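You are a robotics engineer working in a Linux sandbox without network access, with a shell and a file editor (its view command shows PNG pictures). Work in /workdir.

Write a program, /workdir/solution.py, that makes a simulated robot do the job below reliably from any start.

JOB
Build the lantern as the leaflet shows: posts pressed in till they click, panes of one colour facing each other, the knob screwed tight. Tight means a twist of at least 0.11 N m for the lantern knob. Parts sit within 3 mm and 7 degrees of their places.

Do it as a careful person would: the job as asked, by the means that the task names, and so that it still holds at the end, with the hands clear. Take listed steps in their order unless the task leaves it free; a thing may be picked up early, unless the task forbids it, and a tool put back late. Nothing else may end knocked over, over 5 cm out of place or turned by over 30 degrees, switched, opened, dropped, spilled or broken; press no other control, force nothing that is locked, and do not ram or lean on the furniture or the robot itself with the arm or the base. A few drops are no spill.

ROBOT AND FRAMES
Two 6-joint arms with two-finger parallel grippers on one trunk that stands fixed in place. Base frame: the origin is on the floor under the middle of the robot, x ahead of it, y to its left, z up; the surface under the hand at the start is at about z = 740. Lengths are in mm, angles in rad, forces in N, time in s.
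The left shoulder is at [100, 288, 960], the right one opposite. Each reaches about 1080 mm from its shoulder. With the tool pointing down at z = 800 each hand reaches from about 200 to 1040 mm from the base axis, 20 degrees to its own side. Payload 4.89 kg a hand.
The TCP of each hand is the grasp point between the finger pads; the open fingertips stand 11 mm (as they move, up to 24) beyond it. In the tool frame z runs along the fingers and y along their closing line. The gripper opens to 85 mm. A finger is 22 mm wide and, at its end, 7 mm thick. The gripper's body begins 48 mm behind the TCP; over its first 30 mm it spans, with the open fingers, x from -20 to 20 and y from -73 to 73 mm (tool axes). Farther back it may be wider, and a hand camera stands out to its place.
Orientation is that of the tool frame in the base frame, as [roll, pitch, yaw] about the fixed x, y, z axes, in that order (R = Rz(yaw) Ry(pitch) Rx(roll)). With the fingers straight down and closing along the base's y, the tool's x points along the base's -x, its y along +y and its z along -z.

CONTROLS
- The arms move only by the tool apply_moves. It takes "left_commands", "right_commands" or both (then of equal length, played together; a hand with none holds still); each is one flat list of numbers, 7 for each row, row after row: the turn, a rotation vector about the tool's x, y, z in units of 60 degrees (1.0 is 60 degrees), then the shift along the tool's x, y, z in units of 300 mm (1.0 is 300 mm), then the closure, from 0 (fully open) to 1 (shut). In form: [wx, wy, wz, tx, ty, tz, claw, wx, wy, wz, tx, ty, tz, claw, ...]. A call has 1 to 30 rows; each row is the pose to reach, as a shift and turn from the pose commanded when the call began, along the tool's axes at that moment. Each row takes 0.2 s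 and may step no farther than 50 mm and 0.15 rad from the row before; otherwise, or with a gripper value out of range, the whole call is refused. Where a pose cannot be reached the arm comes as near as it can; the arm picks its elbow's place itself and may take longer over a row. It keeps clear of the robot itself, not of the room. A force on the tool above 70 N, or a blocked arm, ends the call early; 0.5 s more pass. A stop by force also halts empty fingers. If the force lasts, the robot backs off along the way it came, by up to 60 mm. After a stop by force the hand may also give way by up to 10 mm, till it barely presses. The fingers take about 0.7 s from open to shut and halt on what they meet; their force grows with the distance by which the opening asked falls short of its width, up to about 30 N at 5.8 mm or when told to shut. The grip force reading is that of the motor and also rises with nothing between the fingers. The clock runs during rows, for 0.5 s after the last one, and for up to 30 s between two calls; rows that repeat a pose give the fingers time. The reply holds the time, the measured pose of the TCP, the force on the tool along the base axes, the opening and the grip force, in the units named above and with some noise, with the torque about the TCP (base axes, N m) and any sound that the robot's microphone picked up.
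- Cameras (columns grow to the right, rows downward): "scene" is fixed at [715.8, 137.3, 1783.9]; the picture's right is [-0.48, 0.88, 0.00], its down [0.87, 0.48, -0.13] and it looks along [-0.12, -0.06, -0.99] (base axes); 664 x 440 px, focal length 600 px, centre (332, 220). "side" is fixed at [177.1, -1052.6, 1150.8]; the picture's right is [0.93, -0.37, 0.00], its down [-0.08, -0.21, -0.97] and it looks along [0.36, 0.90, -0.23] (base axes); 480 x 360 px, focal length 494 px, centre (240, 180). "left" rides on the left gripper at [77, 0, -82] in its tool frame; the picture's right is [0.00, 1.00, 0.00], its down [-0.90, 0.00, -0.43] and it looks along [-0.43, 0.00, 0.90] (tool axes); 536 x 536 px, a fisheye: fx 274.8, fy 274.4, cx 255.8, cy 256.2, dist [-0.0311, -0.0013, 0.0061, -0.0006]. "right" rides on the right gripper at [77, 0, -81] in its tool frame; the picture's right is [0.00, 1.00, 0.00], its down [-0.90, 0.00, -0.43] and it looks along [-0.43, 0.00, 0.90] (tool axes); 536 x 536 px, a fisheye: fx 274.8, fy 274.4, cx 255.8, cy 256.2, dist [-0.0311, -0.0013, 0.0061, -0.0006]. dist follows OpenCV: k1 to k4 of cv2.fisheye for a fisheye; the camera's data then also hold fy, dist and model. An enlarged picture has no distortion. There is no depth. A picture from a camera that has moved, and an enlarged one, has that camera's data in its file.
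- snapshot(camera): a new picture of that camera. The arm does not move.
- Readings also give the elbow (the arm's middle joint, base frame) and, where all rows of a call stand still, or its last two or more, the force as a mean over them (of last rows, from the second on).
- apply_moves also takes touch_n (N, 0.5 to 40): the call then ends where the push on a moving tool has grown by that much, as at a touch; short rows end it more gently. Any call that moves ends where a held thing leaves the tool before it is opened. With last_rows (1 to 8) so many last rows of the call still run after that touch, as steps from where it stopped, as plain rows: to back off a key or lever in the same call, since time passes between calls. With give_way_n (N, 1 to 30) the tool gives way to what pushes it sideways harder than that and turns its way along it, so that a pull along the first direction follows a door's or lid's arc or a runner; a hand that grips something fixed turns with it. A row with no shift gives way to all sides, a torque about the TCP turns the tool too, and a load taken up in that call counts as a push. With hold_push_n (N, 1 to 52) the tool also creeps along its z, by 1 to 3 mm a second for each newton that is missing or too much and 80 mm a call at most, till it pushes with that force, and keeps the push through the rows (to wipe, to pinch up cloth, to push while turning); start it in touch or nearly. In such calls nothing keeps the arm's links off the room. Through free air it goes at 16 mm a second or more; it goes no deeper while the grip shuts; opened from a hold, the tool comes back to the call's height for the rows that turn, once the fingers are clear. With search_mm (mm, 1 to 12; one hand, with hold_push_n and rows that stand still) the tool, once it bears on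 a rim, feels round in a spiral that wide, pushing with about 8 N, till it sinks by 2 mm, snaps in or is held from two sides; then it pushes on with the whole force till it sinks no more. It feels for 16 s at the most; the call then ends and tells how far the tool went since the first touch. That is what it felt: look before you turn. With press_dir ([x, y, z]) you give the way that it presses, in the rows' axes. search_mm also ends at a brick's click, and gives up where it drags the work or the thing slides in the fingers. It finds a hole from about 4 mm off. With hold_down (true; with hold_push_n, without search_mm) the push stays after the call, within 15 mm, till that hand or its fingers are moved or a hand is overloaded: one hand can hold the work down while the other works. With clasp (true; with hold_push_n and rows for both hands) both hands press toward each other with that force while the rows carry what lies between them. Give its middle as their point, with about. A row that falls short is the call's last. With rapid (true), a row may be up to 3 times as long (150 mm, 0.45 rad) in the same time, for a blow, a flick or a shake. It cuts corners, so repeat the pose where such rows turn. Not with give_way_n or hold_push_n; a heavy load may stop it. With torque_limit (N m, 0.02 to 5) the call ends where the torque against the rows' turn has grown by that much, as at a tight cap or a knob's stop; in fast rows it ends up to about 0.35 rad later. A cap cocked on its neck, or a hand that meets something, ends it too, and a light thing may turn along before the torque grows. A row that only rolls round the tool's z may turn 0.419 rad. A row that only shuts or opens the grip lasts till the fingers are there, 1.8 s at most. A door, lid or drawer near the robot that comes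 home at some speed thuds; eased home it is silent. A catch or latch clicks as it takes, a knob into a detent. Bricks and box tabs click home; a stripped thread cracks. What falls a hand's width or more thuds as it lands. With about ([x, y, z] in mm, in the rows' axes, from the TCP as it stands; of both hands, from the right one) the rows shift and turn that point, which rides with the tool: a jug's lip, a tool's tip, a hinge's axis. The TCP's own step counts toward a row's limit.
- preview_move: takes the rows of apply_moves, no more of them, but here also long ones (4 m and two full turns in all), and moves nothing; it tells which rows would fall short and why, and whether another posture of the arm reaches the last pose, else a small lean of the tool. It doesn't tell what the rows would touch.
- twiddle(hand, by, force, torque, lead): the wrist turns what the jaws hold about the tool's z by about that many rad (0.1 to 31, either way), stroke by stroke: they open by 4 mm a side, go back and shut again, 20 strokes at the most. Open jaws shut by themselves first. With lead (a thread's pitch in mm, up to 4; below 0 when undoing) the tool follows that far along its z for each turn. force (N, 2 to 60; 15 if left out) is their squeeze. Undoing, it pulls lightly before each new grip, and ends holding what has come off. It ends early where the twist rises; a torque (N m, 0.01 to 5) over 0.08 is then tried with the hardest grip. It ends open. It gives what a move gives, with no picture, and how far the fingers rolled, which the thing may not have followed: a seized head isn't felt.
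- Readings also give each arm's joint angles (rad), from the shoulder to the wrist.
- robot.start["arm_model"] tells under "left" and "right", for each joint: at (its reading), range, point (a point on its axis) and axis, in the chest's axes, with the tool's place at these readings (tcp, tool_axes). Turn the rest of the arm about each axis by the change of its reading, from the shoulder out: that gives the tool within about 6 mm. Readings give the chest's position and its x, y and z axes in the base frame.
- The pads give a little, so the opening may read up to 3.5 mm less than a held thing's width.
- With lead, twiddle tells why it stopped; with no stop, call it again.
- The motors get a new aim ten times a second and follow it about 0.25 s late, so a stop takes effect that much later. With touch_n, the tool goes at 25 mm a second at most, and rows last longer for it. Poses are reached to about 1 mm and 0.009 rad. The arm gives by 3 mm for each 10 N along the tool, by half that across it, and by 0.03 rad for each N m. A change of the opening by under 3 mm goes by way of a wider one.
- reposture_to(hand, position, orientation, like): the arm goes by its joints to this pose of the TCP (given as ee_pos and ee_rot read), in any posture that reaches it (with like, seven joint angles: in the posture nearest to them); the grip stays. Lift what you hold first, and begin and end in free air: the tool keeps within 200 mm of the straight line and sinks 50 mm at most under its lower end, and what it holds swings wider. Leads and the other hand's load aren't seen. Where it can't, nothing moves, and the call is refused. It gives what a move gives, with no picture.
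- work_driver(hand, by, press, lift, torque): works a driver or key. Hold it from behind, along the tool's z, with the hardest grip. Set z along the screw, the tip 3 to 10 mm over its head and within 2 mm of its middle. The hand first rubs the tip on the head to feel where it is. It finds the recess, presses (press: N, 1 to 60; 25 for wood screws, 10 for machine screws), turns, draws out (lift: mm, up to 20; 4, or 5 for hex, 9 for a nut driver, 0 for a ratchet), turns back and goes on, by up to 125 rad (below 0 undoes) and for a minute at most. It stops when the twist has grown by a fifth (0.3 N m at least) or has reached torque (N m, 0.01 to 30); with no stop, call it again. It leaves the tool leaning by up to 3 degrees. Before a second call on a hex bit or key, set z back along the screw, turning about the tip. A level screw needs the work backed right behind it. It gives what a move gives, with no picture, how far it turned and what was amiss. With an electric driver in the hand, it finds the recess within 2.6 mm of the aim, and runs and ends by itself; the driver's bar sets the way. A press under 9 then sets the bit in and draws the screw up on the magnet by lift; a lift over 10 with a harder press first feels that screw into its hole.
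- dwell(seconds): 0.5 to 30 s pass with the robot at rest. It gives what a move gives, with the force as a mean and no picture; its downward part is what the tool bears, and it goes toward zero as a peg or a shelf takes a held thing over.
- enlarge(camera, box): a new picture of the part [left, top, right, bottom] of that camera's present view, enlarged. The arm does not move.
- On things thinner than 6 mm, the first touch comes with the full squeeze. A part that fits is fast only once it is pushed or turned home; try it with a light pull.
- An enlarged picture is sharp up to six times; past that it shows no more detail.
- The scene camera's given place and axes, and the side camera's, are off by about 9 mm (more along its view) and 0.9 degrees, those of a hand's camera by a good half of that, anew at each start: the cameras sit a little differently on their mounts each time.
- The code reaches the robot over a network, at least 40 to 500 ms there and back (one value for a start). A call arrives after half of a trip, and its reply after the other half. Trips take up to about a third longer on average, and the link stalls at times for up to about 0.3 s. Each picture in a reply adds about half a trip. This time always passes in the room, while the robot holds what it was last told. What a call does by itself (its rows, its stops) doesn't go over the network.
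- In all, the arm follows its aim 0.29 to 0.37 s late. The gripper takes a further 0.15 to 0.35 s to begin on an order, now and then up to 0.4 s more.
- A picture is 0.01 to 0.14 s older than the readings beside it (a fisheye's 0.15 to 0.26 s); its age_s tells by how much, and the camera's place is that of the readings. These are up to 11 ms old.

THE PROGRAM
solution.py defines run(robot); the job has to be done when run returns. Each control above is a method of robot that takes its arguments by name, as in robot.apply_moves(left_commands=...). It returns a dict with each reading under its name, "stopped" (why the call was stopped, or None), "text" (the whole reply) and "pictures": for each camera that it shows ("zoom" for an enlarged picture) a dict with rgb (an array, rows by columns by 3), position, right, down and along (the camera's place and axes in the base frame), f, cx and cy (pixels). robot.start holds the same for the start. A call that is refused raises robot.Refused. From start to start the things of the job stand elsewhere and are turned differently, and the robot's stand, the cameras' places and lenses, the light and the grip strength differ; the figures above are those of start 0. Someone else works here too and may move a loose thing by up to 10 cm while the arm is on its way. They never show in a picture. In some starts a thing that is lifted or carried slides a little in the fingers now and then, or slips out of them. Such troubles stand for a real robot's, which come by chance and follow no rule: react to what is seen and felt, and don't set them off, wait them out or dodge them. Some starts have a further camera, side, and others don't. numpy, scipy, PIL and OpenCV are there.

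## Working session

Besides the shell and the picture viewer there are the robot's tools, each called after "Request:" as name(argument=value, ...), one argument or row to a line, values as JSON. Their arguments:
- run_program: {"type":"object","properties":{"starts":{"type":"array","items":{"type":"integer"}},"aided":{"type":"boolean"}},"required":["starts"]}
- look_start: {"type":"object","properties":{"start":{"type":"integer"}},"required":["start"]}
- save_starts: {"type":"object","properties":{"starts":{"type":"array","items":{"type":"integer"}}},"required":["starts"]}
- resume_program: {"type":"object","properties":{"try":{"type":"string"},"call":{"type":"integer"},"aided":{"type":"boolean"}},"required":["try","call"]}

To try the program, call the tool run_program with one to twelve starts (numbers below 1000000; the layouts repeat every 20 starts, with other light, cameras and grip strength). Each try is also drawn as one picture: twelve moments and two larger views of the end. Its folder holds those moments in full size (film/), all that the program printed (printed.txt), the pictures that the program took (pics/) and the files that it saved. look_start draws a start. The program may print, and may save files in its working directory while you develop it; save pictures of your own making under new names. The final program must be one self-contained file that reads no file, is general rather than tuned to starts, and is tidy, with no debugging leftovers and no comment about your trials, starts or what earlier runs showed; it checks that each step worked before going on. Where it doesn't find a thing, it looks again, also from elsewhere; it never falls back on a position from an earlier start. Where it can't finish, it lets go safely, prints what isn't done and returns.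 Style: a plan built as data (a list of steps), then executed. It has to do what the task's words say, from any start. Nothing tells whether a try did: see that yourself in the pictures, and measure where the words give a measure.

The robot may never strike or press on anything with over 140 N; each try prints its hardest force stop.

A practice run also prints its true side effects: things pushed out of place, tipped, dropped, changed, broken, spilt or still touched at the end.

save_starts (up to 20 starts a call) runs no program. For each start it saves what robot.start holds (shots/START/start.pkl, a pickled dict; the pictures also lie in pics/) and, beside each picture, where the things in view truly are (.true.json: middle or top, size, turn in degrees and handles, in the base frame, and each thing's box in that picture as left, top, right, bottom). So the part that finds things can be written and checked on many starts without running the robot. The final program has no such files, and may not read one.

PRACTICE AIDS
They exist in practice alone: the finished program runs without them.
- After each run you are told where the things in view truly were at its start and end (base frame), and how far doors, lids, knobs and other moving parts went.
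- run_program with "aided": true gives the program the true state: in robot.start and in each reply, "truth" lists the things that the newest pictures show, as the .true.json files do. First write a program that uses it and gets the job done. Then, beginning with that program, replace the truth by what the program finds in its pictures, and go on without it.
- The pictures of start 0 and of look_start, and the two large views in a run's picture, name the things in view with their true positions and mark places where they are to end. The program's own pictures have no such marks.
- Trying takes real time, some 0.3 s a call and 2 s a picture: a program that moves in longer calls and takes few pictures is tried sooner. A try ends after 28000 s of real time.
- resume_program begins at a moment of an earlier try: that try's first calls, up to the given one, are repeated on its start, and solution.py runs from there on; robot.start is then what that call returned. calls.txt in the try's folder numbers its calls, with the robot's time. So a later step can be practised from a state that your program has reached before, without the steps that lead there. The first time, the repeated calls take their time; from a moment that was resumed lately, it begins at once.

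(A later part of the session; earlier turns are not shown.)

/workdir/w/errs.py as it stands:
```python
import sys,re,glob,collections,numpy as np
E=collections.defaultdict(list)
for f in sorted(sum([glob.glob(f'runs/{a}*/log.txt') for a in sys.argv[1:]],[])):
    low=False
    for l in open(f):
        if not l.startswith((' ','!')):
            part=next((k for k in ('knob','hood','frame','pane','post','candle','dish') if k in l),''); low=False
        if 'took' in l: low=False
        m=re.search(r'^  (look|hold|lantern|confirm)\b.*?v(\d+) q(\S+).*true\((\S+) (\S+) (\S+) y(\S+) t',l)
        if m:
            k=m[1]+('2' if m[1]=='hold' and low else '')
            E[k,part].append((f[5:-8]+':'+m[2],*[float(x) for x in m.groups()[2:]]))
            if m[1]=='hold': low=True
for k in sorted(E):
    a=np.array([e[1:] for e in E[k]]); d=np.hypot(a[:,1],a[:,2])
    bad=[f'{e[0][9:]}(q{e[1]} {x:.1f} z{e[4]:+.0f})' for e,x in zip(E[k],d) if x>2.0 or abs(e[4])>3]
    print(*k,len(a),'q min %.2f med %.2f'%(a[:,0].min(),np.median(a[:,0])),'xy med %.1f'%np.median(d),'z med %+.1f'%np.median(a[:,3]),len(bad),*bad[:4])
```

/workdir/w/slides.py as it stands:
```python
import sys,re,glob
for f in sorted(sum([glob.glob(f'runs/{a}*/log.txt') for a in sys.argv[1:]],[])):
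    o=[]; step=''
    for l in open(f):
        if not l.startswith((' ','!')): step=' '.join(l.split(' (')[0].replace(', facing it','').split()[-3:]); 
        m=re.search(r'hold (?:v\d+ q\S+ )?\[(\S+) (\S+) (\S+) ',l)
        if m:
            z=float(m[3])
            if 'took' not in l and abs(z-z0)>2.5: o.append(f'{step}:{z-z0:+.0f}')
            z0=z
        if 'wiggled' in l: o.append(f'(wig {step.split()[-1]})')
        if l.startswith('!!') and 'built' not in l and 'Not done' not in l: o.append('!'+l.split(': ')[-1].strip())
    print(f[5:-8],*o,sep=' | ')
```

Request:
run_program(
  starts=[42,44,46,48,49,50,51,53,54,55,56,59],
  aided=true,
)

```text
start 42: the program ran to its end; ended at 1508 s after 555 calls; force stops 0; side effects: none; picture: runs/019_start42/film.png
truly, at the start (base frame, mm): lantern base middle [668.0, 35.0, 755.0], turned -81.0 degrees; candle dish middle [804.0, 66.0, 748.0], turned 45.0 degrees; beeswax candle middle [515.0, 170.0, 769.0], turned 65.0 degrees; orange pane middle [610.0, 309.0, 794.0], turned -74.0 degrees; orange pane middle [699.0, 335.0, 794.0], turned -74.0 degrees; green pane middle [654.0, 322.0, 794.0], turned -74.0 degrees; green pane middle [743.0, 348.0, 794.0], turned -74.0 degrees; lantern frame middle [752.0, -195.0, 746.0], turned -116.0 degrees; lantern hood middle [537.0, -122.0, 769.0], turned 86.0 degrees; lantern post middle [664.0, 163.0, 806.0], turned -96.0 degrees; lantern post middle [710.0, 159.0, 806.0], turned -96.0 degrees; lantern post middle [756.0, 154.0, 806.0], turned -96.0 degrees; lantern post middle [801.0, 149.0, 806.0], turned -96.0 degrees; lantern knob middle [557.0, 33.0, 754.0], turned -3.0 degrees; pane holder middle [677.0, 329.0, 752.0], turned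 16.0 degrees; post holder middle [733.0, 156.0, 748.0], turned -6.0 degrees
truly, at the end (base frame, mm): lantern base middle [669.0, 35.0, 755.0], turned -82.0 degrees; candle dish middle [668.0, 35.0, 774.0], turned 14.0 degrees; beeswax candle middle [667.0, 34.0, 799.0], turned 90.0 degrees; orange pane middle [716.0, 42.0, 815.0], turned -82.0 degrees; orange pane middle [621.0, 28.0, 815.0], turned -82.0 degrees; green pane middle [675.0, -13.0, 815.0], turned 8.0 degrees; green pane middle [661.0, 83.0, 815.0], turned 8.0 degrees; lantern frame middle [669.0, 35.0, 873.0], turned -81.0 degrees; lantern hood middle [484.0, 30.0, 769.0], turned 42.0 degrees; lantern post middle [723.0, -5.0, 816.0], turned -82.0 degrees; lantern post middle [709.0, 90.0, 816.0], turned -82.0 degrees; lantern post middle [628.0, -19.0, 816.0], turned -82.0 degrees; lantern post middle [614.0, 76.0, 816.0], turned -82.0 degrees; lantern knob middle [484.0, 30.0, 808.0], turned -166.0 degrees; carousel vane middle [538.0, -373.0, 763.0], turned 90.0 degrees; carousel vane middle [586.0, -373.0, 763.0], turned 90.0 degrees
twist on the knob: -0.06 N m
twist on the knob: -0.07 N m
twist on the knob: -0.01 N m
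twist on the knob: -0.08 N m
twist on the knob: -0.04 N m
twist on the knob: -0.01 N m
twist on the knob: -0.03 N m
screw the knob tight: the knob does not screw down
screw the knob tight: the knob is not in sight
screw the knob tight: the knob is not in sight
screw the knob tight: the knob is not in sight
Not done: screw the knob tight

start 44: the program ran to its end; ended at 1190 s after 524 calls; force stops 0; side effects: none; picture: runs/019_start44/film.png
truly, at the start (base frame, mm): lantern base middle [690.0, -14.0, 755.0], turned 24.0 degrees; candle dish middle [462.0, 166.0, 748.0], turned -145.0 degrees; beeswax candle middle [445.0, -170.0, 769.0], turned 143.0 degrees; orange pane middle [566.0, 220.0, 794.0], turned -53.0 degrees; orange pane middle [640.0, 276.0, 794.0], turned -53.0 degrees; green pane middle [603.0, 248.0, 794.0], turned -53.0 degrees; green pane middle [677.0, 303.0, 794.0], turned -53.0 degrees; lantern frame middle [719.0, -234.0, 746.0], turned 85.0 degrees; lantern hood middle [561.0, -196.0, 769.0], turned 53.0 degrees; lantern post middle [549.0, 125.0, 806.0], turned -90.0 degrees; lantern post middle [595.0, 125.0, 806.0], turned -90.0 degrees; lantern post middle [641.0, 125.0, 806.0], turned -90.0 degrees; lantern post middle [687.0, 125.0, 806.0], turned -90.0 degrees; lantern knob middle [466.0, 50.0, 754.0], turned -153.0 degrees; pane holder middle [621.0, 262.0, 752.0], turned 37.0 degrees; post holder middle [618.0, 125.0, 748.0], turned 0.0 degrees
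truly, at the end (base frame, mm): lantern base middle [686.0, -14.0, 755.0], turned -13.0 degrees; candle dish middle [686.0, -14.0, 774.0], turned -174.0 degrees; beeswax candle middle [686.0, -14.0, 799.0], turned 106.0 degrees; orange pane middle [734.0, -24.0, 815.0], turned -103.0 degrees; orange pane middle [639.0, -3.0, 815.0], turned -103.0 degrees; green pane middle [676.0, -61.0, 815.0], turned -13.0 degrees; green pane middle [697.0, 33.0, 815.0], turned -13.0 degrees; lantern frame middle [687.0, -14.0, 873.0], turned 77.0 degrees; lantern hood middle [687.0, -14.0, 900.0], turned -13.0 degrees; lantern post middle [722.0, -71.0, 816.0], turned -103.0 degrees; lantern post middle [744.0, 22.0, 816.0], turned -103.0 degrees; lantern post middle [629.0, -50.0, 816.0], turned -103.0 degrees; lantern post middle [650.0, 44.0, 816.0], turned 167.0 degrees; lantern knob middle [687.0, -14.0, 934.0], turned 100.0 degrees; carousel vane middle [488.0, -423.0, 763.0], turned 90.0 degrees; carousel vane middle [536.0, -423.0, 763.0], turned 90.0 degrees
tune the left camera: the base is not where it was seen
stand the candle in the dish: the candle is not between the fingers
twist on the knob: -0.01 N m
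twist on the knob: -0.03 N m
twist on the knob: -0.01 N m
twist on the knob: -0.07 N m
twist on the knob: 0.01 N m
twist on the knob: -0.01 N m
twist on the knob: -0.03 N m
screw the knob tight: the knob does not screw down
screw the knob tight: the knob slipped out of the fingers
screw the knob tight: the knob is not in sight
screw the knob tight: the knob is not in sight
screw the knob tight: the knob is not in sight
Not done: screw the knob tight

start 46: the program ran to its end; ended at 1238 s after 522 calls; force stops 0; side effects: none; picture: runs/019_start46/film.png
truly, at the start (base frame, mm): lantern base middle [654.0, -55.0, 755.0], turned -177.0 degrees; candle dish middle [595.0, -212.0, 748.0], turned -81.0 degrees; beeswax candle middle [380.0, 206.0, 769.0], turned -133.0 degrees; orange pane middle [515.0, 229.0, 794.0], turned -87.0 degrees; orange pane middle [607.0, 234.0, 794.0], turned -87.0 degrees; green pane middle [561.0, 232.0, 794.0], turned -87.0 degrees; green pane middle [652.0, 237.0, 794.0], turned -87.0 degrees; lantern frame middle [496.0, -28.0, 746.0], turned -172.0 degrees; lantern hood middle [455.0, -202.0, 769.0], turned 118.0 degrees; lantern post middle [403.0, 108.0, 806.0], turned -80.0 degrees; lantern post middle [448.0, 116.0, 806.0], turned -80.0 degrees; lantern post middle [494.0, 123.0, 806.0], turned -80.0 degrees; lantern post middle [539.0, 131.0, 806.0], turned -80.0 degrees; lantern knob middle [341.0, -281.0, 754.0], turned -68.0 degrees; pane holder middle [584.0, 233.0, 752.0], turned 3.0 degrees; lantern leaflet middle [861.0, -133.0, 873.0], turned -90.0 degrees
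truly, at the end (base frame, mm): lantern base middle [653.0, -55.0, 755.0], turned 175.0 degrees; candle dish middle [652.0, -56.0, 774.0], turned -85.0 degrees; beeswax candle middle [652.0, -56.0, 799.0], turned -157.0 degrees; orange pane middle [605.0, -52.0, 815.0], turned -95.0 degrees; orange pane middle [701.0, -60.0, 815.0], turned -95.0 degrees; green pane middle [649.0, -103.0, 815.0], turned -5.0 degrees; green pane middle [657.0, -7.0, 815.0], turned -5.0 degrees; lantern frame middle [653.0, -56.0, 873.0], turned 175.0 degrees; lantern hood middle [653.0, -57.0, 900.0], turned 85.0 degrees; lantern post middle [696.0, -107.0, 816.0], turned -95.0 degrees; lantern post middle [705.0, -12.0, 816.0], turned -95.0 degrees; lantern post middle [601.0, -99.0, 816.0], turned -95.0 degrees; lantern post middle [609.0, -3.0, 816.0], turned -95.0 degrees; lantern knob middle [653.0, -57.0, 939.0], turned 27.0 degrees; carousel vane middle [486.0, -423.0, 763.0], turned 90.0 degrees; carousel vane middle [438.0, -423.0, 763.0], turned 90.0 degrees
twist on the knob: -0.01 N m
twist on the knob: -0.03 N m
twist on the knob: -0.08 N m
twist on the knob: -0.05 N m
twist on the knob: -0.04 N m
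twist on the knob: -0.03 N m
screw the knob tight: the knob does not screw down
screw the knob tight: the knob slipped out of the fingers
screw the knob tight: the knob is not in sight
screw the knob tight: the knob is not in sight
screw the knob tight: the knob is not in sight
Not done: screw the knob tight

start 48: the program ran to its end; ended at 1758 s after 562 calls; force stops 0; side effects: none; picture: runs/019_start48/film.png
truly, at the start (base frame, mm): lantern base middle [633.0, 23.0, 755.0], turned 103.0 degrees; candle dish middle [590.0, -157.0, 748.0], turned 99.0 degrees; beeswax candle middle [767.0, 122.0, 769.0], turned 135.0 degrees; orange pane middle [527.0, 274.0, 794.0], turned -85.0 degrees; orange pane middle [619.0, 282.0, 794.0], turned -85.0 degrees; green pane middle [573.0, 278.0, 794.0], turned -85.0 degrees; green pane middle [665.0, 286.0, 794.0], turned -85.0 degrees; lantern frame middle [730.0, -187.0, 746.0], turned 147.0 degrees; lantern hood middle [487.0, -43.0, 769.0], turned -12.0 degrees; lantern post middle [556.0, 175.0, 806.0], turned -99.0 degrees; lantern post middle [601.0, 168.0, 806.0], turned -99.0 degrees; lantern post middle [647.0, 161.0, 806.0], turned -99.0 degrees; lantern post middle [692.0, 154.0, 806.0], turned -99.0 degrees; lantern knob middle [467.0, -247.0, 754.0], turned 10.0 degrees; pane holder middle [596.0, 280.0, 752.0], turned 5.0 degrees; carousel vane middle [538.0, -373.0, 763.0], turned 90.0 degrees
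truly, at the end (base frame, mm): lantern base middle [632.0, 24.0, 755.0], turned 99.0 degrees; candle dish middle [632.0, 23.0, 774.0], turned 88.0 degrees; beeswax candle middle [631.0, 23.0, 799.0], turned 124.0 degrees; orange pane middle [585.0, 16.0, 815.0], turned -81.0 degrees; orange pane middle [680.0, 31.0, 815.0], turned -81.0 degrees; green pane middle [639.0, -24.0, 815.0], turned 9.0 degrees; green pane middle [625.0, 71.0, 815.0], turned 9.0 degrees; lantern frame middle [631.0, 24.0, 873.0], turned -171.0 degrees; lantern hood middle [465.0, -247.0, 769.0], turned -78.0 degrees; lantern post middle [687.0, -16.0, 816.0], turned -81.0 degrees; lantern post middle [672.0, 78.0, 816.0], turned -171.0 degrees; lantern post middle [592.0, -31.0, 816.0], turned -82.0 degrees; lantern post middle [577.0, 64.0, 816.0], turned -81.0 degrees; lantern knob middle [465.0, -247.0, 808.0], turned 147.0 degrees; carousel vane middle [538.0, -373.0, 763.0], turned 90.0 degrees; carousel vane middle [586.0, -373.0, 763.0], turned 90.0 degrees
twist on the knob: -0.01 N m
twist on the knob: -0.06 N m
twist on the knob: -0.01 N m
twist on the knob: -0.05 N m
twist on the knob: -0.05 N m
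twist on the knob: -0.04 N m
screw the knob tight: the knob does not screw down
twist on the knob: -0.08 N m
twist on the knob: -0.01 N m
twist on the knob: -0.02 N m
twist on the knob: -0.03 N m
twist on the knob: -0.02 N m
twist on the knob: -0.04 N m
screw the knob tight: the knob does not screw down
screw the knob tight: the knob is not in sight
screw the knob tight: the fingers met something on the way to the knob
Not done: screw the knob tight

start 49: the program ran to its end; ended at 1565 s after 473 calls; force stops 0; side effects: none; picture: runs/019_start49/film.png
truly, at the start (base frame, mm): lantern base middle [511.0, 41.0, 755.0], turned -81.0 degrees; candle dish middle [693.0, 220.0, 748.0], turned 28.0 degrees; beeswax candle middle [454.0, -193.0, 769.0], turned 118.0 degrees; orange pane middle [421.0, 316.0, 794.0], turned -86.0 degrees; orange pane middle [513.0, 322.0, 794.0], turned -86.0 degrees; green pane middle [467.0, 319.0, 794.0], turned -86.0 degrees; green pane middle [559.0, 325.0, 794.0], turned -86.0 degrees; lantern frame middle [603.0, -191.0, 746.0], turned 119.0 degrees; lantern hood middle [665.0, 109.0, 769.0], turned -75.0 degrees; lantern post middle [373.0, 157.0, 806.0], turned -88.0 degrees; lantern post middle [419.0, 158.0, 806.0], turned -88.0 degrees; lantern post middle [465.0, 159.0, 806.0], turned -88.0 degrees; lantern post middle [511.0, 161.0, 806.0], turned -88.0 degrees; lantern knob middle [682.0, 13.0, 754.0], turned -74.0 degrees; post holder middle [442.0, 159.0, 748.0], turned 2.0 degrees; pane holder middle [490.0, 321.0, 752.0], turned 4.0 degrees
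truly, at the end (base frame, mm): lantern base middle [512.0, 43.0, 755.0], turned -83.0 degrees; candle dish middle [512.0, 43.0, 774.0], turned -4.0 degrees; beeswax candle middle [512.0, 43.0, 799.0], turned 146.0 degrees; orange pane middle [465.0, 37.0, 815.0], turned -82.0 degrees; orange pane middle [560.0, 50.0, 815.0], turned -83.0 degrees; green pane middle [518.0, -5.0, 815.0], turned 8.0 degrees; green pane middle [506.0, 91.0, 815.0], turned 8.0 degrees; lantern frame middle [512.0, 43.0, 873.0], turned 97.0 degrees; lantern hood middle [685.0, 12.0, 769.0], turned -63.0 degrees; lantern post middle [566.0, 2.0, 816.0], turned -83.0 degrees; lantern post middle [554.0, 97.0, 816.0], turned -173.0 degrees; lantern post middle [471.0, -11.0, 816.0], turned -83.0 degrees; lantern post middle [459.0, 84.0, 816.0], turned -83.0 degrees; lantern knob middle [685.0, 12.0, 808.0], turned -75.0 degrees; carousel vane middle [486.0, -373.0, 763.0], turned 90.0 degrees; carousel vane middle [438.0, -373.0, 763.0], turned 90.0 degrees
twist on the knob: -0.02 N m
twist on the knob: -0.03 N m
twist on the knob: -0.03 N m
twist on the knob: -0.04 N m
twist on the knob: -0.03 N m
twist on the knob: -0.06 N m
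twist on the knob: -0.02 N m
screw the knob tight: the knob does not screw down
screw the knob tight: the left hand cannot reach [684.  13. 823.]
screw the knob tight: the left hand cannot reach [683.  13. 883.]
screw the knob tight: the knob is not in sight
screw the knob tight: the knob is not in sight
Not done: screw the knob tight

start 50: the program ran to its end; ended at 1233 s after 493 calls; force stops 0; side effects: none; picture: runs/019_start50/film.png
truly, at the start (base frame, mm): lantern base middle [571.0, -90.0, 755.0], turned -83.0 degrees; candle dish middle [407.0, -37.0, 748.0], turned 64.0 degrees; beeswax candle middle [418.0, -141.0, 769.0], turned -94.0 degrees; orange pane middle [537.0, 231.0, 794.0], turned -102.0 degrees; orange pane middle [627.0, 212.0, 794.0], turned -102.0 degrees; green pane middle [582.0, 222.0, 794.0], turned -102.0 degrees; green pane middle [672.0, 203.0, 794.0], turned -102.0 degrees; lantern frame middle [692.0, -301.0, 746.0], turned 88.0 degrees; lantern hood middle [525.0, -295.0, 769.0], turned -97.0 degrees; lantern post middle [543.0, 97.0, 806.0], turned -90.0 degrees; lantern post middle [589.0, 96.0, 806.0], turned -90.0 degrees; lantern post middle [635.0, 96.0, 806.0], turned -90.0 degrees; lantern post middle [681.0, 96.0, 806.0], turned -90.0 degrees; lantern knob middle [766.0, -11.0, 754.0], turned -146.0 degrees; pane holder middle [605.0, 217.0, 752.0], turned -12.0 degrees; post holder middle [612.0, 96.0, 748.0], turned 0.0 degrees
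truly, at the end (base frame, mm): lantern base middle [572.0, -89.0, 755.0], turned -116.0 degrees; candle dish middle [572.0, -89.0, 774.0], turned 21.0 degrees; beeswax candle middle [572.0, -89.0, 799.0], turned -138.0 degrees; orange pane middle [529.0, -68.0, 815.0], turned 63.0 degrees; orange pane middle [616.0, -110.0, 815.0], turned 64.0 degrees; green pane middle [551.0, -133.0, 815.0], turned 153.0 degrees; green pane middle [593.0, -45.0, 815.0], turned 153.0 degrees; lantern frame middle [572.0, -89.0, 873.0], turned 64.0 degrees; lantern hood middle [572.0, -89.0, 900.0], turned -116.0 degrees; lantern post middle [594.0, -153.0, 816.0], turned -117.0 degrees; lantern post middle [637.0, -67.0, 816.0], turned -117.0 degrees; lantern post middle [508.0, -111.0, 816.0], turned -117.0 degrees; lantern post middle [551.0, -25.0, 816.0], turned -116.0 degrees; lantern knob middle [572.0, -89.0, 937.0], turned 32.0 degrees; carousel vane middle [488.0, -473.0, 763.0], turned 90.0 degrees; carousel vane middle [536.0, -473.0, 763.0], turned 90.0 degrees
twist on the knob: -0.02 N m
twist on the knob: -0.02 N m
twist on the knob: -0.01 N m
twist on the knob: -0.02 N m
twist on the knob: -0.04 N m
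twist on the knob: -0.06 N m
screw the knob tight: the knob does not screw down
screw the knob tight: the knob slipped out of the fingers
screw the knob tight: the knob is not in sight
screw the knob tight: the knob is not in sight
screw the knob tight: the knob is not in sight
Not done: screw the knob tight

start 51: the program ran to its end; ended at 1413 s after 530 calls; force stops 0; side effects: none; picture: runs/019_start51/film.png
truly, at the start (base frame, mm): lantern base middle [653.0, 43.0, 755.0], turned 1.0 degrees; candle dish middle [534.0, -1.0, 748.0], turned -27.0 degrees; beeswax candle middle [411.0, -257.0, 769.0], turned 57.0 degrees; orange pane middle [606.0, 281.0, 794.0], turned -67.0 degrees; orange pane middle [690.0, 318.0, 794.0], turned -67.0 degrees; green pane middle [648.0, 300.0, 794.0], turned -67.0 degrees; green pane middle [733.0, 336.0, 794.0], turned -67.0 degrees; lantern frame middle [695.0, -189.0, 746.0], turned -175.0 degrees; lantern hood middle [457.0, 138.0, 769.0], turned -36.0 degrees; lantern post middle [563.0, 176.0, 806.0], turned -90.0 degrees; lantern post middle [609.0, 175.0, 806.0], turned -90.0 degrees; lantern post middle [655.0, 175.0, 806.0], turned -90.0 degrees; lantern post middle [701.0, 175.0, 806.0], turned -90.0 degrees; lantern knob middle [397.0, -82.0, 754.0], turned 140.0 degrees; pane holder middle [669.0, 309.0, 752.0], turned 23.0 degrees; post holder middle [632.0, 175.0, 748.0], turned 0.0 degrees
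truly, at the end (base frame, mm): lantern base middle [649.0, 43.0, 755.0], turned -2.0 degrees; candle dish middle [649.0, 43.0, 774.0], turned -10.0 degrees; beeswax candle middle [650.0, 44.0, 799.0], turned 75.0 degrees; orange pane middle [698.0, 41.0, 815.0], turned -92.0 degrees; orange pane middle [602.0, 45.0, 815.0], turned -92.0 degrees; green pane middle [648.0, -4.0, 815.0], turned -2.0 degrees; green pane middle [652.0, 91.0, 815.0], turned -2.0 degrees; lantern frame middle [650.0, 43.0, 873.0], turned 177.0 degrees; lantern hood middle [397.0, -81.0, 769.0], turned -59.0 degrees; lantern post middle [695.0, -7.0, 816.0], turned -92.0 degrees; lantern post middle [699.0, 89.0, 816.0], turned -92.0 degrees; lantern post middle [599.0, -3.0, 816.0], turned -92.0 degrees; lantern post middle [603.0, 93.0, 816.0], turned -92.0 degrees; lantern knob middle [397.0, -81.0, 808.0], turned 171.0 degrees; carousel vane middle [488.0, -373.0, 763.0], turned 90.0 degrees; carousel vane middle [536.0, -373.0, 763.0], turned 90.0 degrees
twist on the knob: -0.07 N m
twist on the knob: -0.04 N m
twist on the knob: -0.06 N m
twist on the knob: -0.09 N m
twist on the knob: -0.09 N m
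twist on the knob: -0.06 N m
twist on the knob: -0.02 N m
screw the knob tight: the knob does not screw down
screw the knob tight: the knob is not in sight
screw the knob tight: the knob is not in sight
screw the knob tight: the knob is not in sight
Not done: screw the knob tight

start 53: the program ran to its end; ended at 1342 s after 537 calls; force stops 0; side effects: none; picture: runs/019_start53/film.png
truly, at the start (base frame, mm): lantern base middle [732.0, -1.0, 755.0], turned -162.0 degrees; candle dish middle [504.0, -141.0, 748.0], turned 0.0 degrees; beeswax candle middle [737.0, -332.0, 769.0], turned 91.0 degrees; orange pane middle [562.0, 231.0, 794.0], turned -64.0 degrees; orange pane middle [645.0, 270.0, 794.0], turned -64.0 degrees; green pane middle [603.0, 251.0, 794.0], turned -64.0 degrees; green pane middle [686.0, 290.0, 794.0], turned -64.0 degrees; lantern frame middle [660.0, -222.0, 746.0], turned -97.0 degrees; lantern hood middle [555.0, 0.0, 769.0], turned -76.0 degrees; lantern post middle [590.0, 130.0, 806.0], turned -91.0 degrees; lantern post middle [636.0, 129.0, 806.0], turned -91.0 degrees; lantern post middle [682.0, 128.0, 806.0], turned -91.0 degrees; lantern post middle [728.0, 127.0, 806.0], turned -91.0 degrees; lantern knob middle [539.0, -214.0, 754.0], turned -119.0 degrees; pane holder middle [624.0, 261.0, 752.0], turned 26.0 degrees; post holder middle [659.0, 129.0, 748.0], turned -1.0 degrees
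truly, at the end (base frame, mm): lantern base middle [731.0, -2.0, 755.0], turned -163.0 degrees; candle dish middle [731.0, -3.0, 774.0], turned 22.0 degrees; beeswax candle middle [730.0, -3.0, 799.0], turned 148.0 degrees; orange pane middle [777.0, 12.0, 815.0], turned -73.0 degrees; orange pane middle [685.0, -17.0, 815.0], turned -73.0 degrees; green pane middle [745.0, -49.0, 815.0], turned 17.0 degrees; green pane middle [717.0, 44.0, 815.0], turned 17.0 degrees; lantern frame middle [731.0, -2.0, 873.0], turned -72.0 degrees; lantern hood middle [540.0, -214.0, 769.0], turned -151.0 degrees; lantern post middle [791.0, -34.0, 816.0], turned -73.0 degrees; lantern post middle [763.0, 58.0, 816.0], turned -73.0 degrees; lantern post middle [699.0, -62.0, 816.0], turned -73.0 degrees; lantern post middle [671.0, 30.0, 816.0], turned -163.0 degrees; lantern knob middle [540.0, -214.0, 808.0], turned -101.0 degrees; carousel vane middle [538.0, -423.0, 763.0], turned 90.0 degrees; carousel vane middle [586.0, -423.0, 763.0], turned 90.0 degrees
set the dish into the ring: the dish is not between the fingers
twist on the knob: -0.16 N m
twist on the knob: -0.10 N m
twist on the knob: -0.17 N m
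twist on the knob: -0.17 N m
twist on the knob: -0.17 N m
twist on the knob: -0.16 N m
twist on the knob: -0.14 N m
screw the knob tight: the knob does not screw down
screw the knob tight: the knob is not in sight
screw the knob tight: the knob is not in sight
screw the knob tight: the knob is not in sight
Not done: screw the knob tight

start 54: the program ran to its end; ended at 1435 s after 503 calls; force stops 0; side effects: none; picture: runs/019_start54/film.png
truly, at the start (base frame, mm): lantern base middle [612.0, -79.0, 755.0], turned -8.0 degrees; candle dish middle [392.0, -69.0, 748.0], turned -39.0 degrees; beeswax candle middle [370.0, -202.0, 769.0], turned -125.0 degrees; orange pane middle [340.0, 186.0, 794.0], turned -78.0 degrees; orange pane middle [430.0, 205.0, 794.0], turned -78.0 degrees; green pane middle [385.0, 196.0, 794.0], turned -78.0 degrees; green pane middle [475.0, 215.0, 794.0], turned -78.0 degrees; lantern frame middle [608.0, -304.0, 746.0], turned 12.0 degrees; lantern hood middle [413.0, -366.0, 769.0], turned 97.0 degrees; lantern post middle [517.0, 43.0, 806.0], turned -84.0 degrees; lantern post middle [563.0, 48.0, 806.0], turned -84.0 degrees; lantern post middle [608.0, 53.0, 806.0], turned -84.0 degrees; lantern post middle [654.0, 58.0, 806.0], turned -84.0 degrees; lantern knob middle [453.0, -182.0, 754.0], turned -120.0 degrees; lantern leaflet middle [823.0, -61.0, 873.0], turned -89.0 degrees; post holder middle [586.0, 51.0, 748.0], turned 6.0 degrees
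truly, at the end (base frame, mm): lantern base middle [610.0, -78.0, 755.0], turned -17.0 degrees; candle dish middle [609.0, -78.0, 774.0], turned -73.0 degrees; beeswax candle middle [609.0, -77.0, 799.0], turned -161.0 degrees; orange pane middle [563.0, -64.0, 815.0], turned -106.0 degrees; orange pane middle [656.0, -91.0, 815.0], turned -106.0 degrees; green pane middle [596.0, -124.0, 815.0], turned 164.0 degrees; green pane middle [623.0, -31.0, 815.0], turned 164.0 degrees; lantern frame middle [610.0, -77.0, 873.0], turned -16.0 degrees; lantern hood middle [610.0, -77.0, 900.0], turned 74.0 degrees; lantern post middle [642.0, -137.0, 816.0], turned -107.0 degrees; lantern post middle [669.0, -45.0, 816.0], turned -107.0 degrees; lantern post middle [550.0, -110.0, 816.0], turned -107.0 degrees; lantern post middle [577.0, -18.0, 816.0], turned -107.0 degrees; lantern knob middle [610.0, -77.0, 939.0], turned 143.0 degrees; carousel vane middle [484.0, -473.0, 763.0], turned 90.0 degrees; carousel vane middle [436.0, -473.0, 763.0], turned 90.0 degrees
twist on the knob: -0.02 N m
twist on the knob: -0.05 N m
twist on the knob: -0.05 N m
twist on the knob: -0.02 N m
twist on the knob: -0.02 N m
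twist on the knob: -0.02 N m
screw the knob tight: the knob does not screw down
screw the knob tight: the knob slipped out of the fingers
screw the knob tight: the knob is not in sight
screw the knob tight: the knob is not in sight
screw the knob tight: the knob is not in sight
Not done: screw the knob tight

start 55: the program ran to its end; ended at 1289 s after 521 calls; force stops 0; side effects: none; picture: runs/019_start55/film.png
truly, at the start (base frame, mm): lantern base middle [709.0, 23.0, 755.0], turned -91.0 degrees; candle dish middle [521.0, 77.0, 748.0], turned -17.0 degrees; beeswax candle middle [469.0, -58.0, 769.0], turned 63.0 degrees; orange pane middle [507.0, 313.0, 794.0], turned -83.0 degrees; orange pane middle [599.0, 324.0, 794.0], turned -83.0 degrees; green pane middle [553.0, 318.0, 794.0], turned -83.0 degrees; green pane middle [645.0, 329.0, 794.0], turned -83.0 degrees; lantern frame middle [764.0, -204.0, 746.0], turned -83.0 degrees; lantern hood middle [555.0, -20.0, 769.0], turned 179.0 degrees; lantern post middle [589.0, 162.0, 806.0], turned -73.0 degrees; lantern post middle [633.0, 175.0, 806.0], turned -73.0 degrees; lantern post middle [677.0, 189.0, 806.0], turned -73.0 degrees; lantern post middle [721.0, 203.0, 806.0], turned -73.0 degrees; lantern knob middle [595.0, -284.0, 754.0], turned 167.0 degrees; pane holder middle [576.0, 321.0, 752.0], turned 7.0 degrees; post holder middle [655.0, 182.0, 748.0], turned 17.0 degrees
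truly, at the end (base frame, mm): lantern base middle [710.0, 23.0, 755.0], turned -109.0 degrees; candle dish middle [709.0, 23.0, 774.0], turned -115.0 degrees; beeswax candle middle [709.0, 24.0, 799.0], turned 25.0 degrees; orange pane middle [664.0, 39.0, 815.0], turned -109.0 degrees; orange pane middle [756.0, 8.0, 815.0], turned -109.0 degrees; green pane middle [695.0, -22.0, 815.0], turned -19.0 degrees; green pane middle [725.0, 69.0, 815.0], turned -19.0 degrees; lantern frame middle [710.0, 24.0, 873.0], turned -109.0 degrees; lantern hood middle [710.0, 24.0, 900.0], turned 161.0 degrees; lantern post middle [740.0, -38.0, 816.0], turned -109.0 degrees; lantern post middle [771.0, 53.0, 816.0], turned -109.0 degrees; lantern post middle [649.0, -7.0, 816.0], turned -109.0 degrees; lantern post middle [680.0, 84.0, 816.0], turned -109.0 degrees; lantern knob middle [710.0, 24.0, 936.0], turned -130.0 degrees; carousel vane middle [538.0, -373.0, 763.0], turned 90.0 degrees; carousel vane middle [586.0, -373.0, 763.0], turned 90.0 degrees
twist on the knob: -0.01 N m
twist on the knob: -0.01 N m
twist on the knob: -0.01 N m
twist on the knob: -0.01 N m
twist on the knob: -0.10 N m
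twist on the knob: -0.11 N m
screw the knob tight: the knob does not screw down
screw the knob tight: the knob slipped out of the fingers
screw the knob tight: the knob is not in sight
screw the knob tight: the knob is not in sight
screw the knob tight: the knob is not in sight
Not done: screw the knob tight

start 56: the program ran to its end; ended at 1316 s after 538 calls; force stops 0; side effects: none; picture: runs/019_start56/film.png
truly, at the start (base frame, mm): lantern base middle [736.0, -7.0, 755.0], turned -41.0 degrees; candle dish middle [467.0, 25.0, 748.0], turned -38.0 degrees; beeswax candle middle [560.0, -81.0, 769.0], turned 147.0 degrees; orange pane middle [549.0, 220.0, 794.0], turned -79.0 degrees; orange pane middle [640.0, 238.0, 794.0], turned -79.0 degrees; green pane middle [595.0, 229.0, 794.0], turned -79.0 degrees; green pane middle [685.0, 247.0, 794.0], turned -79.0 degrees; lantern frame middle [758.0, -244.0, 746.0], turned -110.0 degrees; lantern hood middle [573.0, -183.0, 769.0], turned 122.0 degrees; lantern post middle [599.0, 125.0, 806.0], turned -90.0 degrees; lantern post middle [645.0, 125.0, 806.0], turned -90.0 degrees; lantern post middle [691.0, 125.0, 806.0], turned -90.0 degrees; lantern post middle [737.0, 125.0, 806.0], turned -90.0 degrees; lantern knob middle [453.0, -170.0, 754.0], turned -85.0 degrees; pane holder middle [617.0, 234.0, 752.0], turned 11.0 degrees; post holder middle [668.0, 125.0, 748.0], turned 0.0 degrees
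truly, at the end (base frame, mm): lantern base middle [733.0, -8.0, 755.0], turned -44.0 degrees; candle dish middle [733.0, -8.0, 774.0], turned -10.0 degrees; beeswax candle middle [733.0, -9.0, 799.0], turned -125.0 degrees; orange pane middle [768.0, -41.0, 815.0], turned -134.0 degrees; orange pane middle [699.0, 25.0, 815.0], turned 46.0 degrees; green pane middle [700.0, -42.0, 815.0], turned -44.0 degrees; green pane middle [766.0, 27.0, 815.0], turned -44.0 degrees; lantern frame middle [733.0, -8.0, 873.0], turned -44.0 degrees; lantern hood middle [451.0, -171.0, 769.0], turned 76.0 degrees; lantern post middle [734.0, -76.0, 816.0], turned -44.0 degrees; lantern post middle [801.0, -6.0, 816.0], turned -44.0 degrees; lantern post middle [665.0, -9.0, 816.0], turned -44.0 degrees; lantern post middle [732.0, 60.0, 816.0], turned -44.0 degrees; lantern knob middle [451.0, -171.0, 808.0], turned -81.0 degrees; carousel vane middle [538.0, -423.0, 763.0], turned 90.0 degrees; carousel vane middle [586.0, -423.0, 763.0], turned 90.0 degrees
twist on the knob: -0.15 N m
twist on the knob: -0.18 N m
twist on the knob: -0.17 N m
twist on the knob: -0.17 N m
twist on the knob: -0.18 N m
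twist on the knob: -0.17 N m
twist on the knob: -0.09 N m
screw the knob tight: the knob does not screw down
screw the knob tight: the knob is not in sight
screw the knob tight: the knob is not in sight
screw the knob tight: the knob is not in sight
Not done: screw the knob tight

start 59: the program ran to its end; ended at 1273 s after 493 calls; force stops 0; side effects: none; picture: runs/019_start59/film.png
truly, at the start (base frame, mm): lantern base middle [481.0, 7.0, 755.0], turned -85.0 degrees; candle dish middle [647.0, 22.0, 748.0], turned 136.0 degrees; beeswax candle middle [343.0, 112.0, 769.0], turned -14.0 degrees; orange pane middle [448.0, 286.0, 794.0], turned -98.0 degrees; orange pane middle [539.0, 273.0, 794.0], turned -98.0 degrees; green pane middle [493.0, 280.0, 794.0], turned -98.0 degrees; green pane middle [584.0, 267.0, 794.0], turned -98.0 degrees; lantern frame middle [551.0, -286.0, 746.0], turned 171.0 degrees; lantern hood middle [342.0, -301.0, 769.0], turned 12.0 degrees; lantern post middle [443.0, 122.0, 806.0], turned -80.0 degrees; lantern post middle [489.0, 129.0, 806.0], turned -80.0 degrees; lantern post middle [534.0, 137.0, 806.0], turned -80.0 degrees; lantern post middle [579.0, 145.0, 806.0], turned -80.0 degrees; lantern knob middle [499.0, -133.0, 754.0], turned -120.0 degrees; lantern leaflet middle [806.0, -25.0, 873.0], turned -90.0 degrees; pane holder middle [516.0, 276.0, 752.0], turned -8.0 degrees
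truly, at the end (base frame, mm): lantern base middle [483.0, 11.0, 755.0], turned 157.0 degrees; candle dish middle [482.0, 10.0, 774.0], turned 15.0 degrees; beeswax candle middle [482.0, 11.0, 799.0], turned -134.0 degrees; orange pane middle [464.0, -34.0, 815.0], turned -23.0 degrees; orange pane middle [501.0, 55.0, 815.0], turned -23.0 degrees; green pane middle [438.0, 29.0, 815.0], turned 67.0 degrees; green pane middle [528.0, -8.0, 815.0], turned 67.0 degrees; lantern frame middle [483.0, 11.0, 873.0], turned 67.0 degrees; lantern hood middle [483.0, 11.0, 900.0], turned -113.0 degrees; lantern post middle [420.0, -15.0, 816.0], turned 157.0 degrees; lantern post middle [508.0, -52.0, 816.0], turned 157.0 degrees; lantern post middle [458.0, 74.0, 816.0], turned 156.0 degrees; lantern post middle [546.0, 36.0, 816.0], turned 157.0 degrees; lantern knob middle [483.0, 11.0, 935.0], turned 162.0 degrees; carousel vane middle [484.0, -423.0, 763.0], turned 90.0 degrees; carousel vane middle [436.0, -423.0, 763.0], turned 90.0 degrees
twist on the knob: -0.02 N m
twist on the knob: -0.03 N m
twist on the knob: -0.03 N m
twist on the knob: -0.05 N m
twist on the knob: -0.01 N m
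twist on the knob: -0.05 N m
screw the knob tight: the knob does not screw down
screw the knob tight: the knob slipped out of the fingers
screw the knob tight: the knob is not in sight
screw the knob tight: the knob is not in sight
screw the knob tight: the knob is not in sight
Not done: screw the knob tight
```

```bash
cd /workdir; python3 w/slides.py 019; python3 w/errs.py 019 | grep -E "hold|look pane"
```

```text
019_start42 | (wig tight) | (wig tight) | !-0.06 N m | (wig tight) | (wig tight) | !-0.07 N m | (wig tight) | (wig tight) | !-0.01 N m | (wig tight) | (wig tight) | !-0.08 N m | (wig tight) | (wig tight) | !-0.04 N m | (wig tight) | (wig tight) | !-0.01 N m | (wig tight) | (wig tight) | !-0.03 N m | !the knob does not screw down | !the knob is not in sight | !the knob is not in sight | !the knob is not in sight
019_start44 | !the base is not where it was seen | !the candle is not between the fingers | the second post:+3 | on the posts:+6 | (wig tight) | (wig tight) | !-0.01 N m | (wig tight) | (wig tight) | !-0.03 N m | (wig tight) | (wig tight) | !-0.01 N m | (wig tight) | (wig tight) | !-0.07 N m | (wig tight) | (wig tight) | !0.01 N m | (wig tight) | (wig tight) | !-0.01 N m | (wig tight) | (wig tight) | !-0.03 N m | !the knob does not screw down | !the knob slipped out of the fingers | !the knob is not in sight | !the knob is not in sight | !the knob is not in sight
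019_start46 | (wig pane) | (wig tight) | (wig tight) | !-0.01 N m | (wig tight) | (wig tight) | !-0.03 N m | (wig tight) | (wig tight) | !-0.08 N m | (wig tight) | (wig tight) | !-0.05 N m | (wig tight) | (wig tight) | !-0.04 N m | (wig tight) | (wig tight) | !-0.03 N m | !the knob does not screw down | !the knob slipped out of the fingers | !the knob is not in sight | !the knob is not in sight | !the knob is not in sight
019_start48 | (wig tight) | (wig tight) | !-0.01 N m | (wig tight) | (wig tight) | !-0.06 N m | (wig tight) | (wig tight) | !-0.01 N m | (wig tight) | (wig tight) | !-0.05 N m | (wig tight) | (wig tight) | !-0.05 N m | (wig tight) | (wig tight) | !-0.04 N m | !the knob does not screw down | the knob tight:+7 | (wig tight) | (wig tight) | (wig tight) | !-0.08 N m | (wig tight) | (wig tight) | !-0.01 N m | (wig tight) | (wig tight) | !-0.02 N m | (wig tight) | (wig tight) | !-0.03 N m | (wig tight) | (wig tight) | !-0.02 N m | (wig tight) | (wig tight) | !-0.04 N m | !the knob does not screw down | !the knob is not in sight | !the fingers met something on the way to the knob
019_start49 | (wig pane) | (wig tight) | (wig tight) | !-0.02 N m | (wig tight) | (wig tight) | !-0.03 N m | (wig tight) | (wig tight) | !-0.03 N m | (wig tight) | (wig tight) | !-0.04 N m | (wig tight) | (wig tight) | !-0.03 N m | (wig tight) | (wig tight) | !-0.06 N m | (wig tight) | (wig tight) | !-0.02 N m | !the knob does not screw down | !the left hand cannot reach [684.  13. 823.] | !the left hand cannot reach [683.  13. 883.] | the knob tight:-5 | the knob tight:-5 | !the knob is not in sight | !the knob is not in sight
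019_start50 | (wig tight) | (wig tight) | !-0.02 N m | (wig tight) | (wig tight) | !-0.02 N m | (wig tight) | (wig tight) | !-0.01 N m | (wig tight) | (wig tight) | !-0.02 N m | (wig tight) | (wig tight) | !-0.04 N m | (wig tight) | (wig tight) | !-0.06 N m | !the knob does not screw down | !the knob slipped out of the fingers | !the knob is not in sight | !the knob is not in sight | !the knob is not in sight
019_start51 | (wig tight) | (wig tight) | !-0.07 N m | (wig tight) | (wig tight) | !-0.04 N m | (wig tight) | (wig tight) | !-0.06 N m | (wig tight) | (wig tight) | !-0.09 N m | (wig tight) | (wig tight) | !-0.09 N m | (wig tight) | (wig tight) | !-0.06 N m | (wig tight) | (wig tight) | !-0.02 N m | !the knob does not screw down | the knob tight:+5 | the knob tight:-7 | the knob tight:-3 | !the knob is not in sight | !the knob is not in sight | !the knob is not in sight
019_start53 | !the dish is not between the fingers | (wig pane) | (wig tight) | (wig tight) | !-0.16 N m | (wig tight) | (wig tight) | !-0.10 N m | (wig tight) | (wig tight) | !-0.17 N m | (wig tight) | (wig tight) | !-0.17 N m | (wig tight) | (wig tight) | !-0.17 N m | (wig tight) | (wig tight) | !-0.16 N m | (wig tight) | (wig tight) | !-0.14 N m | !the knob does not screw down | !the knob is not in sight | !the knob is not in sight | !the knob is not in sight
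019_start54 | (wig tight) | (wig tight) | !-0.02 N m | (wig tight) | (wig tight) | !-0.05 N m | (wig tight) | (wig tight) | !-0.05 N m | (wig tight) | (wig tight) | !-0.02 N m | (wig tight) | (wig tight) | !-0.02 N m | (wig tight) | (wig tight) | !-0.02 N m | !the knob does not screw down | !the knob slipped out of the fingers | !the knob is not in sight | !the knob is not in sight | !the knob is not in sight
019_start55 | (wig pane) | (wig tight) | (wig tight) | !-0.01 N m | (wig tight) | (wig tight) | !-0.01 N m | (wig tight) | (wig tight) | !-0.01 N m | (wig tight) | (wig tight) | !-0.01 N m | (wig tight) | (wig tight) | !-0.10 N m | (wig tight) | (wig tight) | !-0.11 N m | !the knob does not screw down | !the knob slipped out of the fingers | !the knob is not in sight | !the knob is not in sight | !the knob is not in sight
019_start56 | (wig pane) | (wig pane) | (wig tight) | (wig tight) | !-0.15 N m | (wig tight) | (wig tight) | !-0.18 N m | (wig tight) | (wig tight) | !-0.17 N m | (wig tight) | (wig tight) | !-0.17 N m | (wig tight) | (wig tight) | !-0.18 N m | (wig tight) | (wig tight) | !-0.17 N m | (wig tight) | (wig tight) | !-0.09 N m | !the knob does not screw down | the knob tight:+5 | !the knob is not in sight | !the knob is not in sight | !the knob is not in sight
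019_start59 | (wig post) | (wig pane) | (wig pane) | (wig frame) | (wig tight) | (wig tight) | !-0.02 N m | (wig tight) | (wig tight) | !-0.03 N m | (wig tight) | (wig tight) | !-0.03 N m | (wig tight) | (wig tight) | !-0.05 N m | (wig tight) | (wig tight) | !-0.01 N m | (wig tight) | (wig tight) | !-0.05 N m | !the knob does not screw down | !the knob slipped out of the fingers | !the knob is not in sight | !the knob is not in sight | !the knob is not in sight
hold candle 12 q min 0.59 med 0.69 xy med 1.0 z med +0.3 0
hold dish 12 q min 0.87 med 0.97 xy med 0.9 z med +0.6 1 53:21(q0.97 2.0 z+1)
hold frame 12 q min 0.56 med 0.65 xy med 1.1 z med +0.3 0
hold hood 12 q min 0.63 med 0.72 xy med 1.1 z med +0.1 1 53:87(q0.82 2.2 z-0)
hold knob 14 q min 0.40 med 0.70 xy med 1.1 z med +0.6 2 42:17(q0.68 2.1 z-0) 53:93(q0.86 2.8 z+0)
hold pane 48 q min 0.65 med 0.85 xy med 0.7 z med -0.3 2 42:69(q0.78 0.9 z-5) 49:54(q0.86 3.0 z-1)
hold post 48 q min 0.71 med 0.92 xy med 1.2 z med +0.5 6 44:44(q0.98 2.1 z+1) 44:50(q0.97 2.1 z+0) 50:35(q0.93 2.3 z+1) 56:29(q0.71 2.5 z+1)
hold2 hood 1 q min 0.74 med 0.74 xy med 0.1 z med +0.2 0
hold2 knob 26 q min 0.05 med 0.47 xy med 1.5 z med +3.1 16 42:95(q0.11 2.3 z+13) 42:96(q0.12 2.0 z+13) 42:97(q0.08 1.7 z+14) 48:100(q0.47 1.0 z+3)
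hold2 post 1 q min 0.87 med 0.87 xy med 2.2 z med +0.3 1 59:49(q0.87 2.2 z+0)
look pane 48 q min 0.69 med 0.77 xy med 0.7 z med +0.0 2 49:52(q0.71 3.0 z+0) 53:56(q0.69 2.7 z+0)
```

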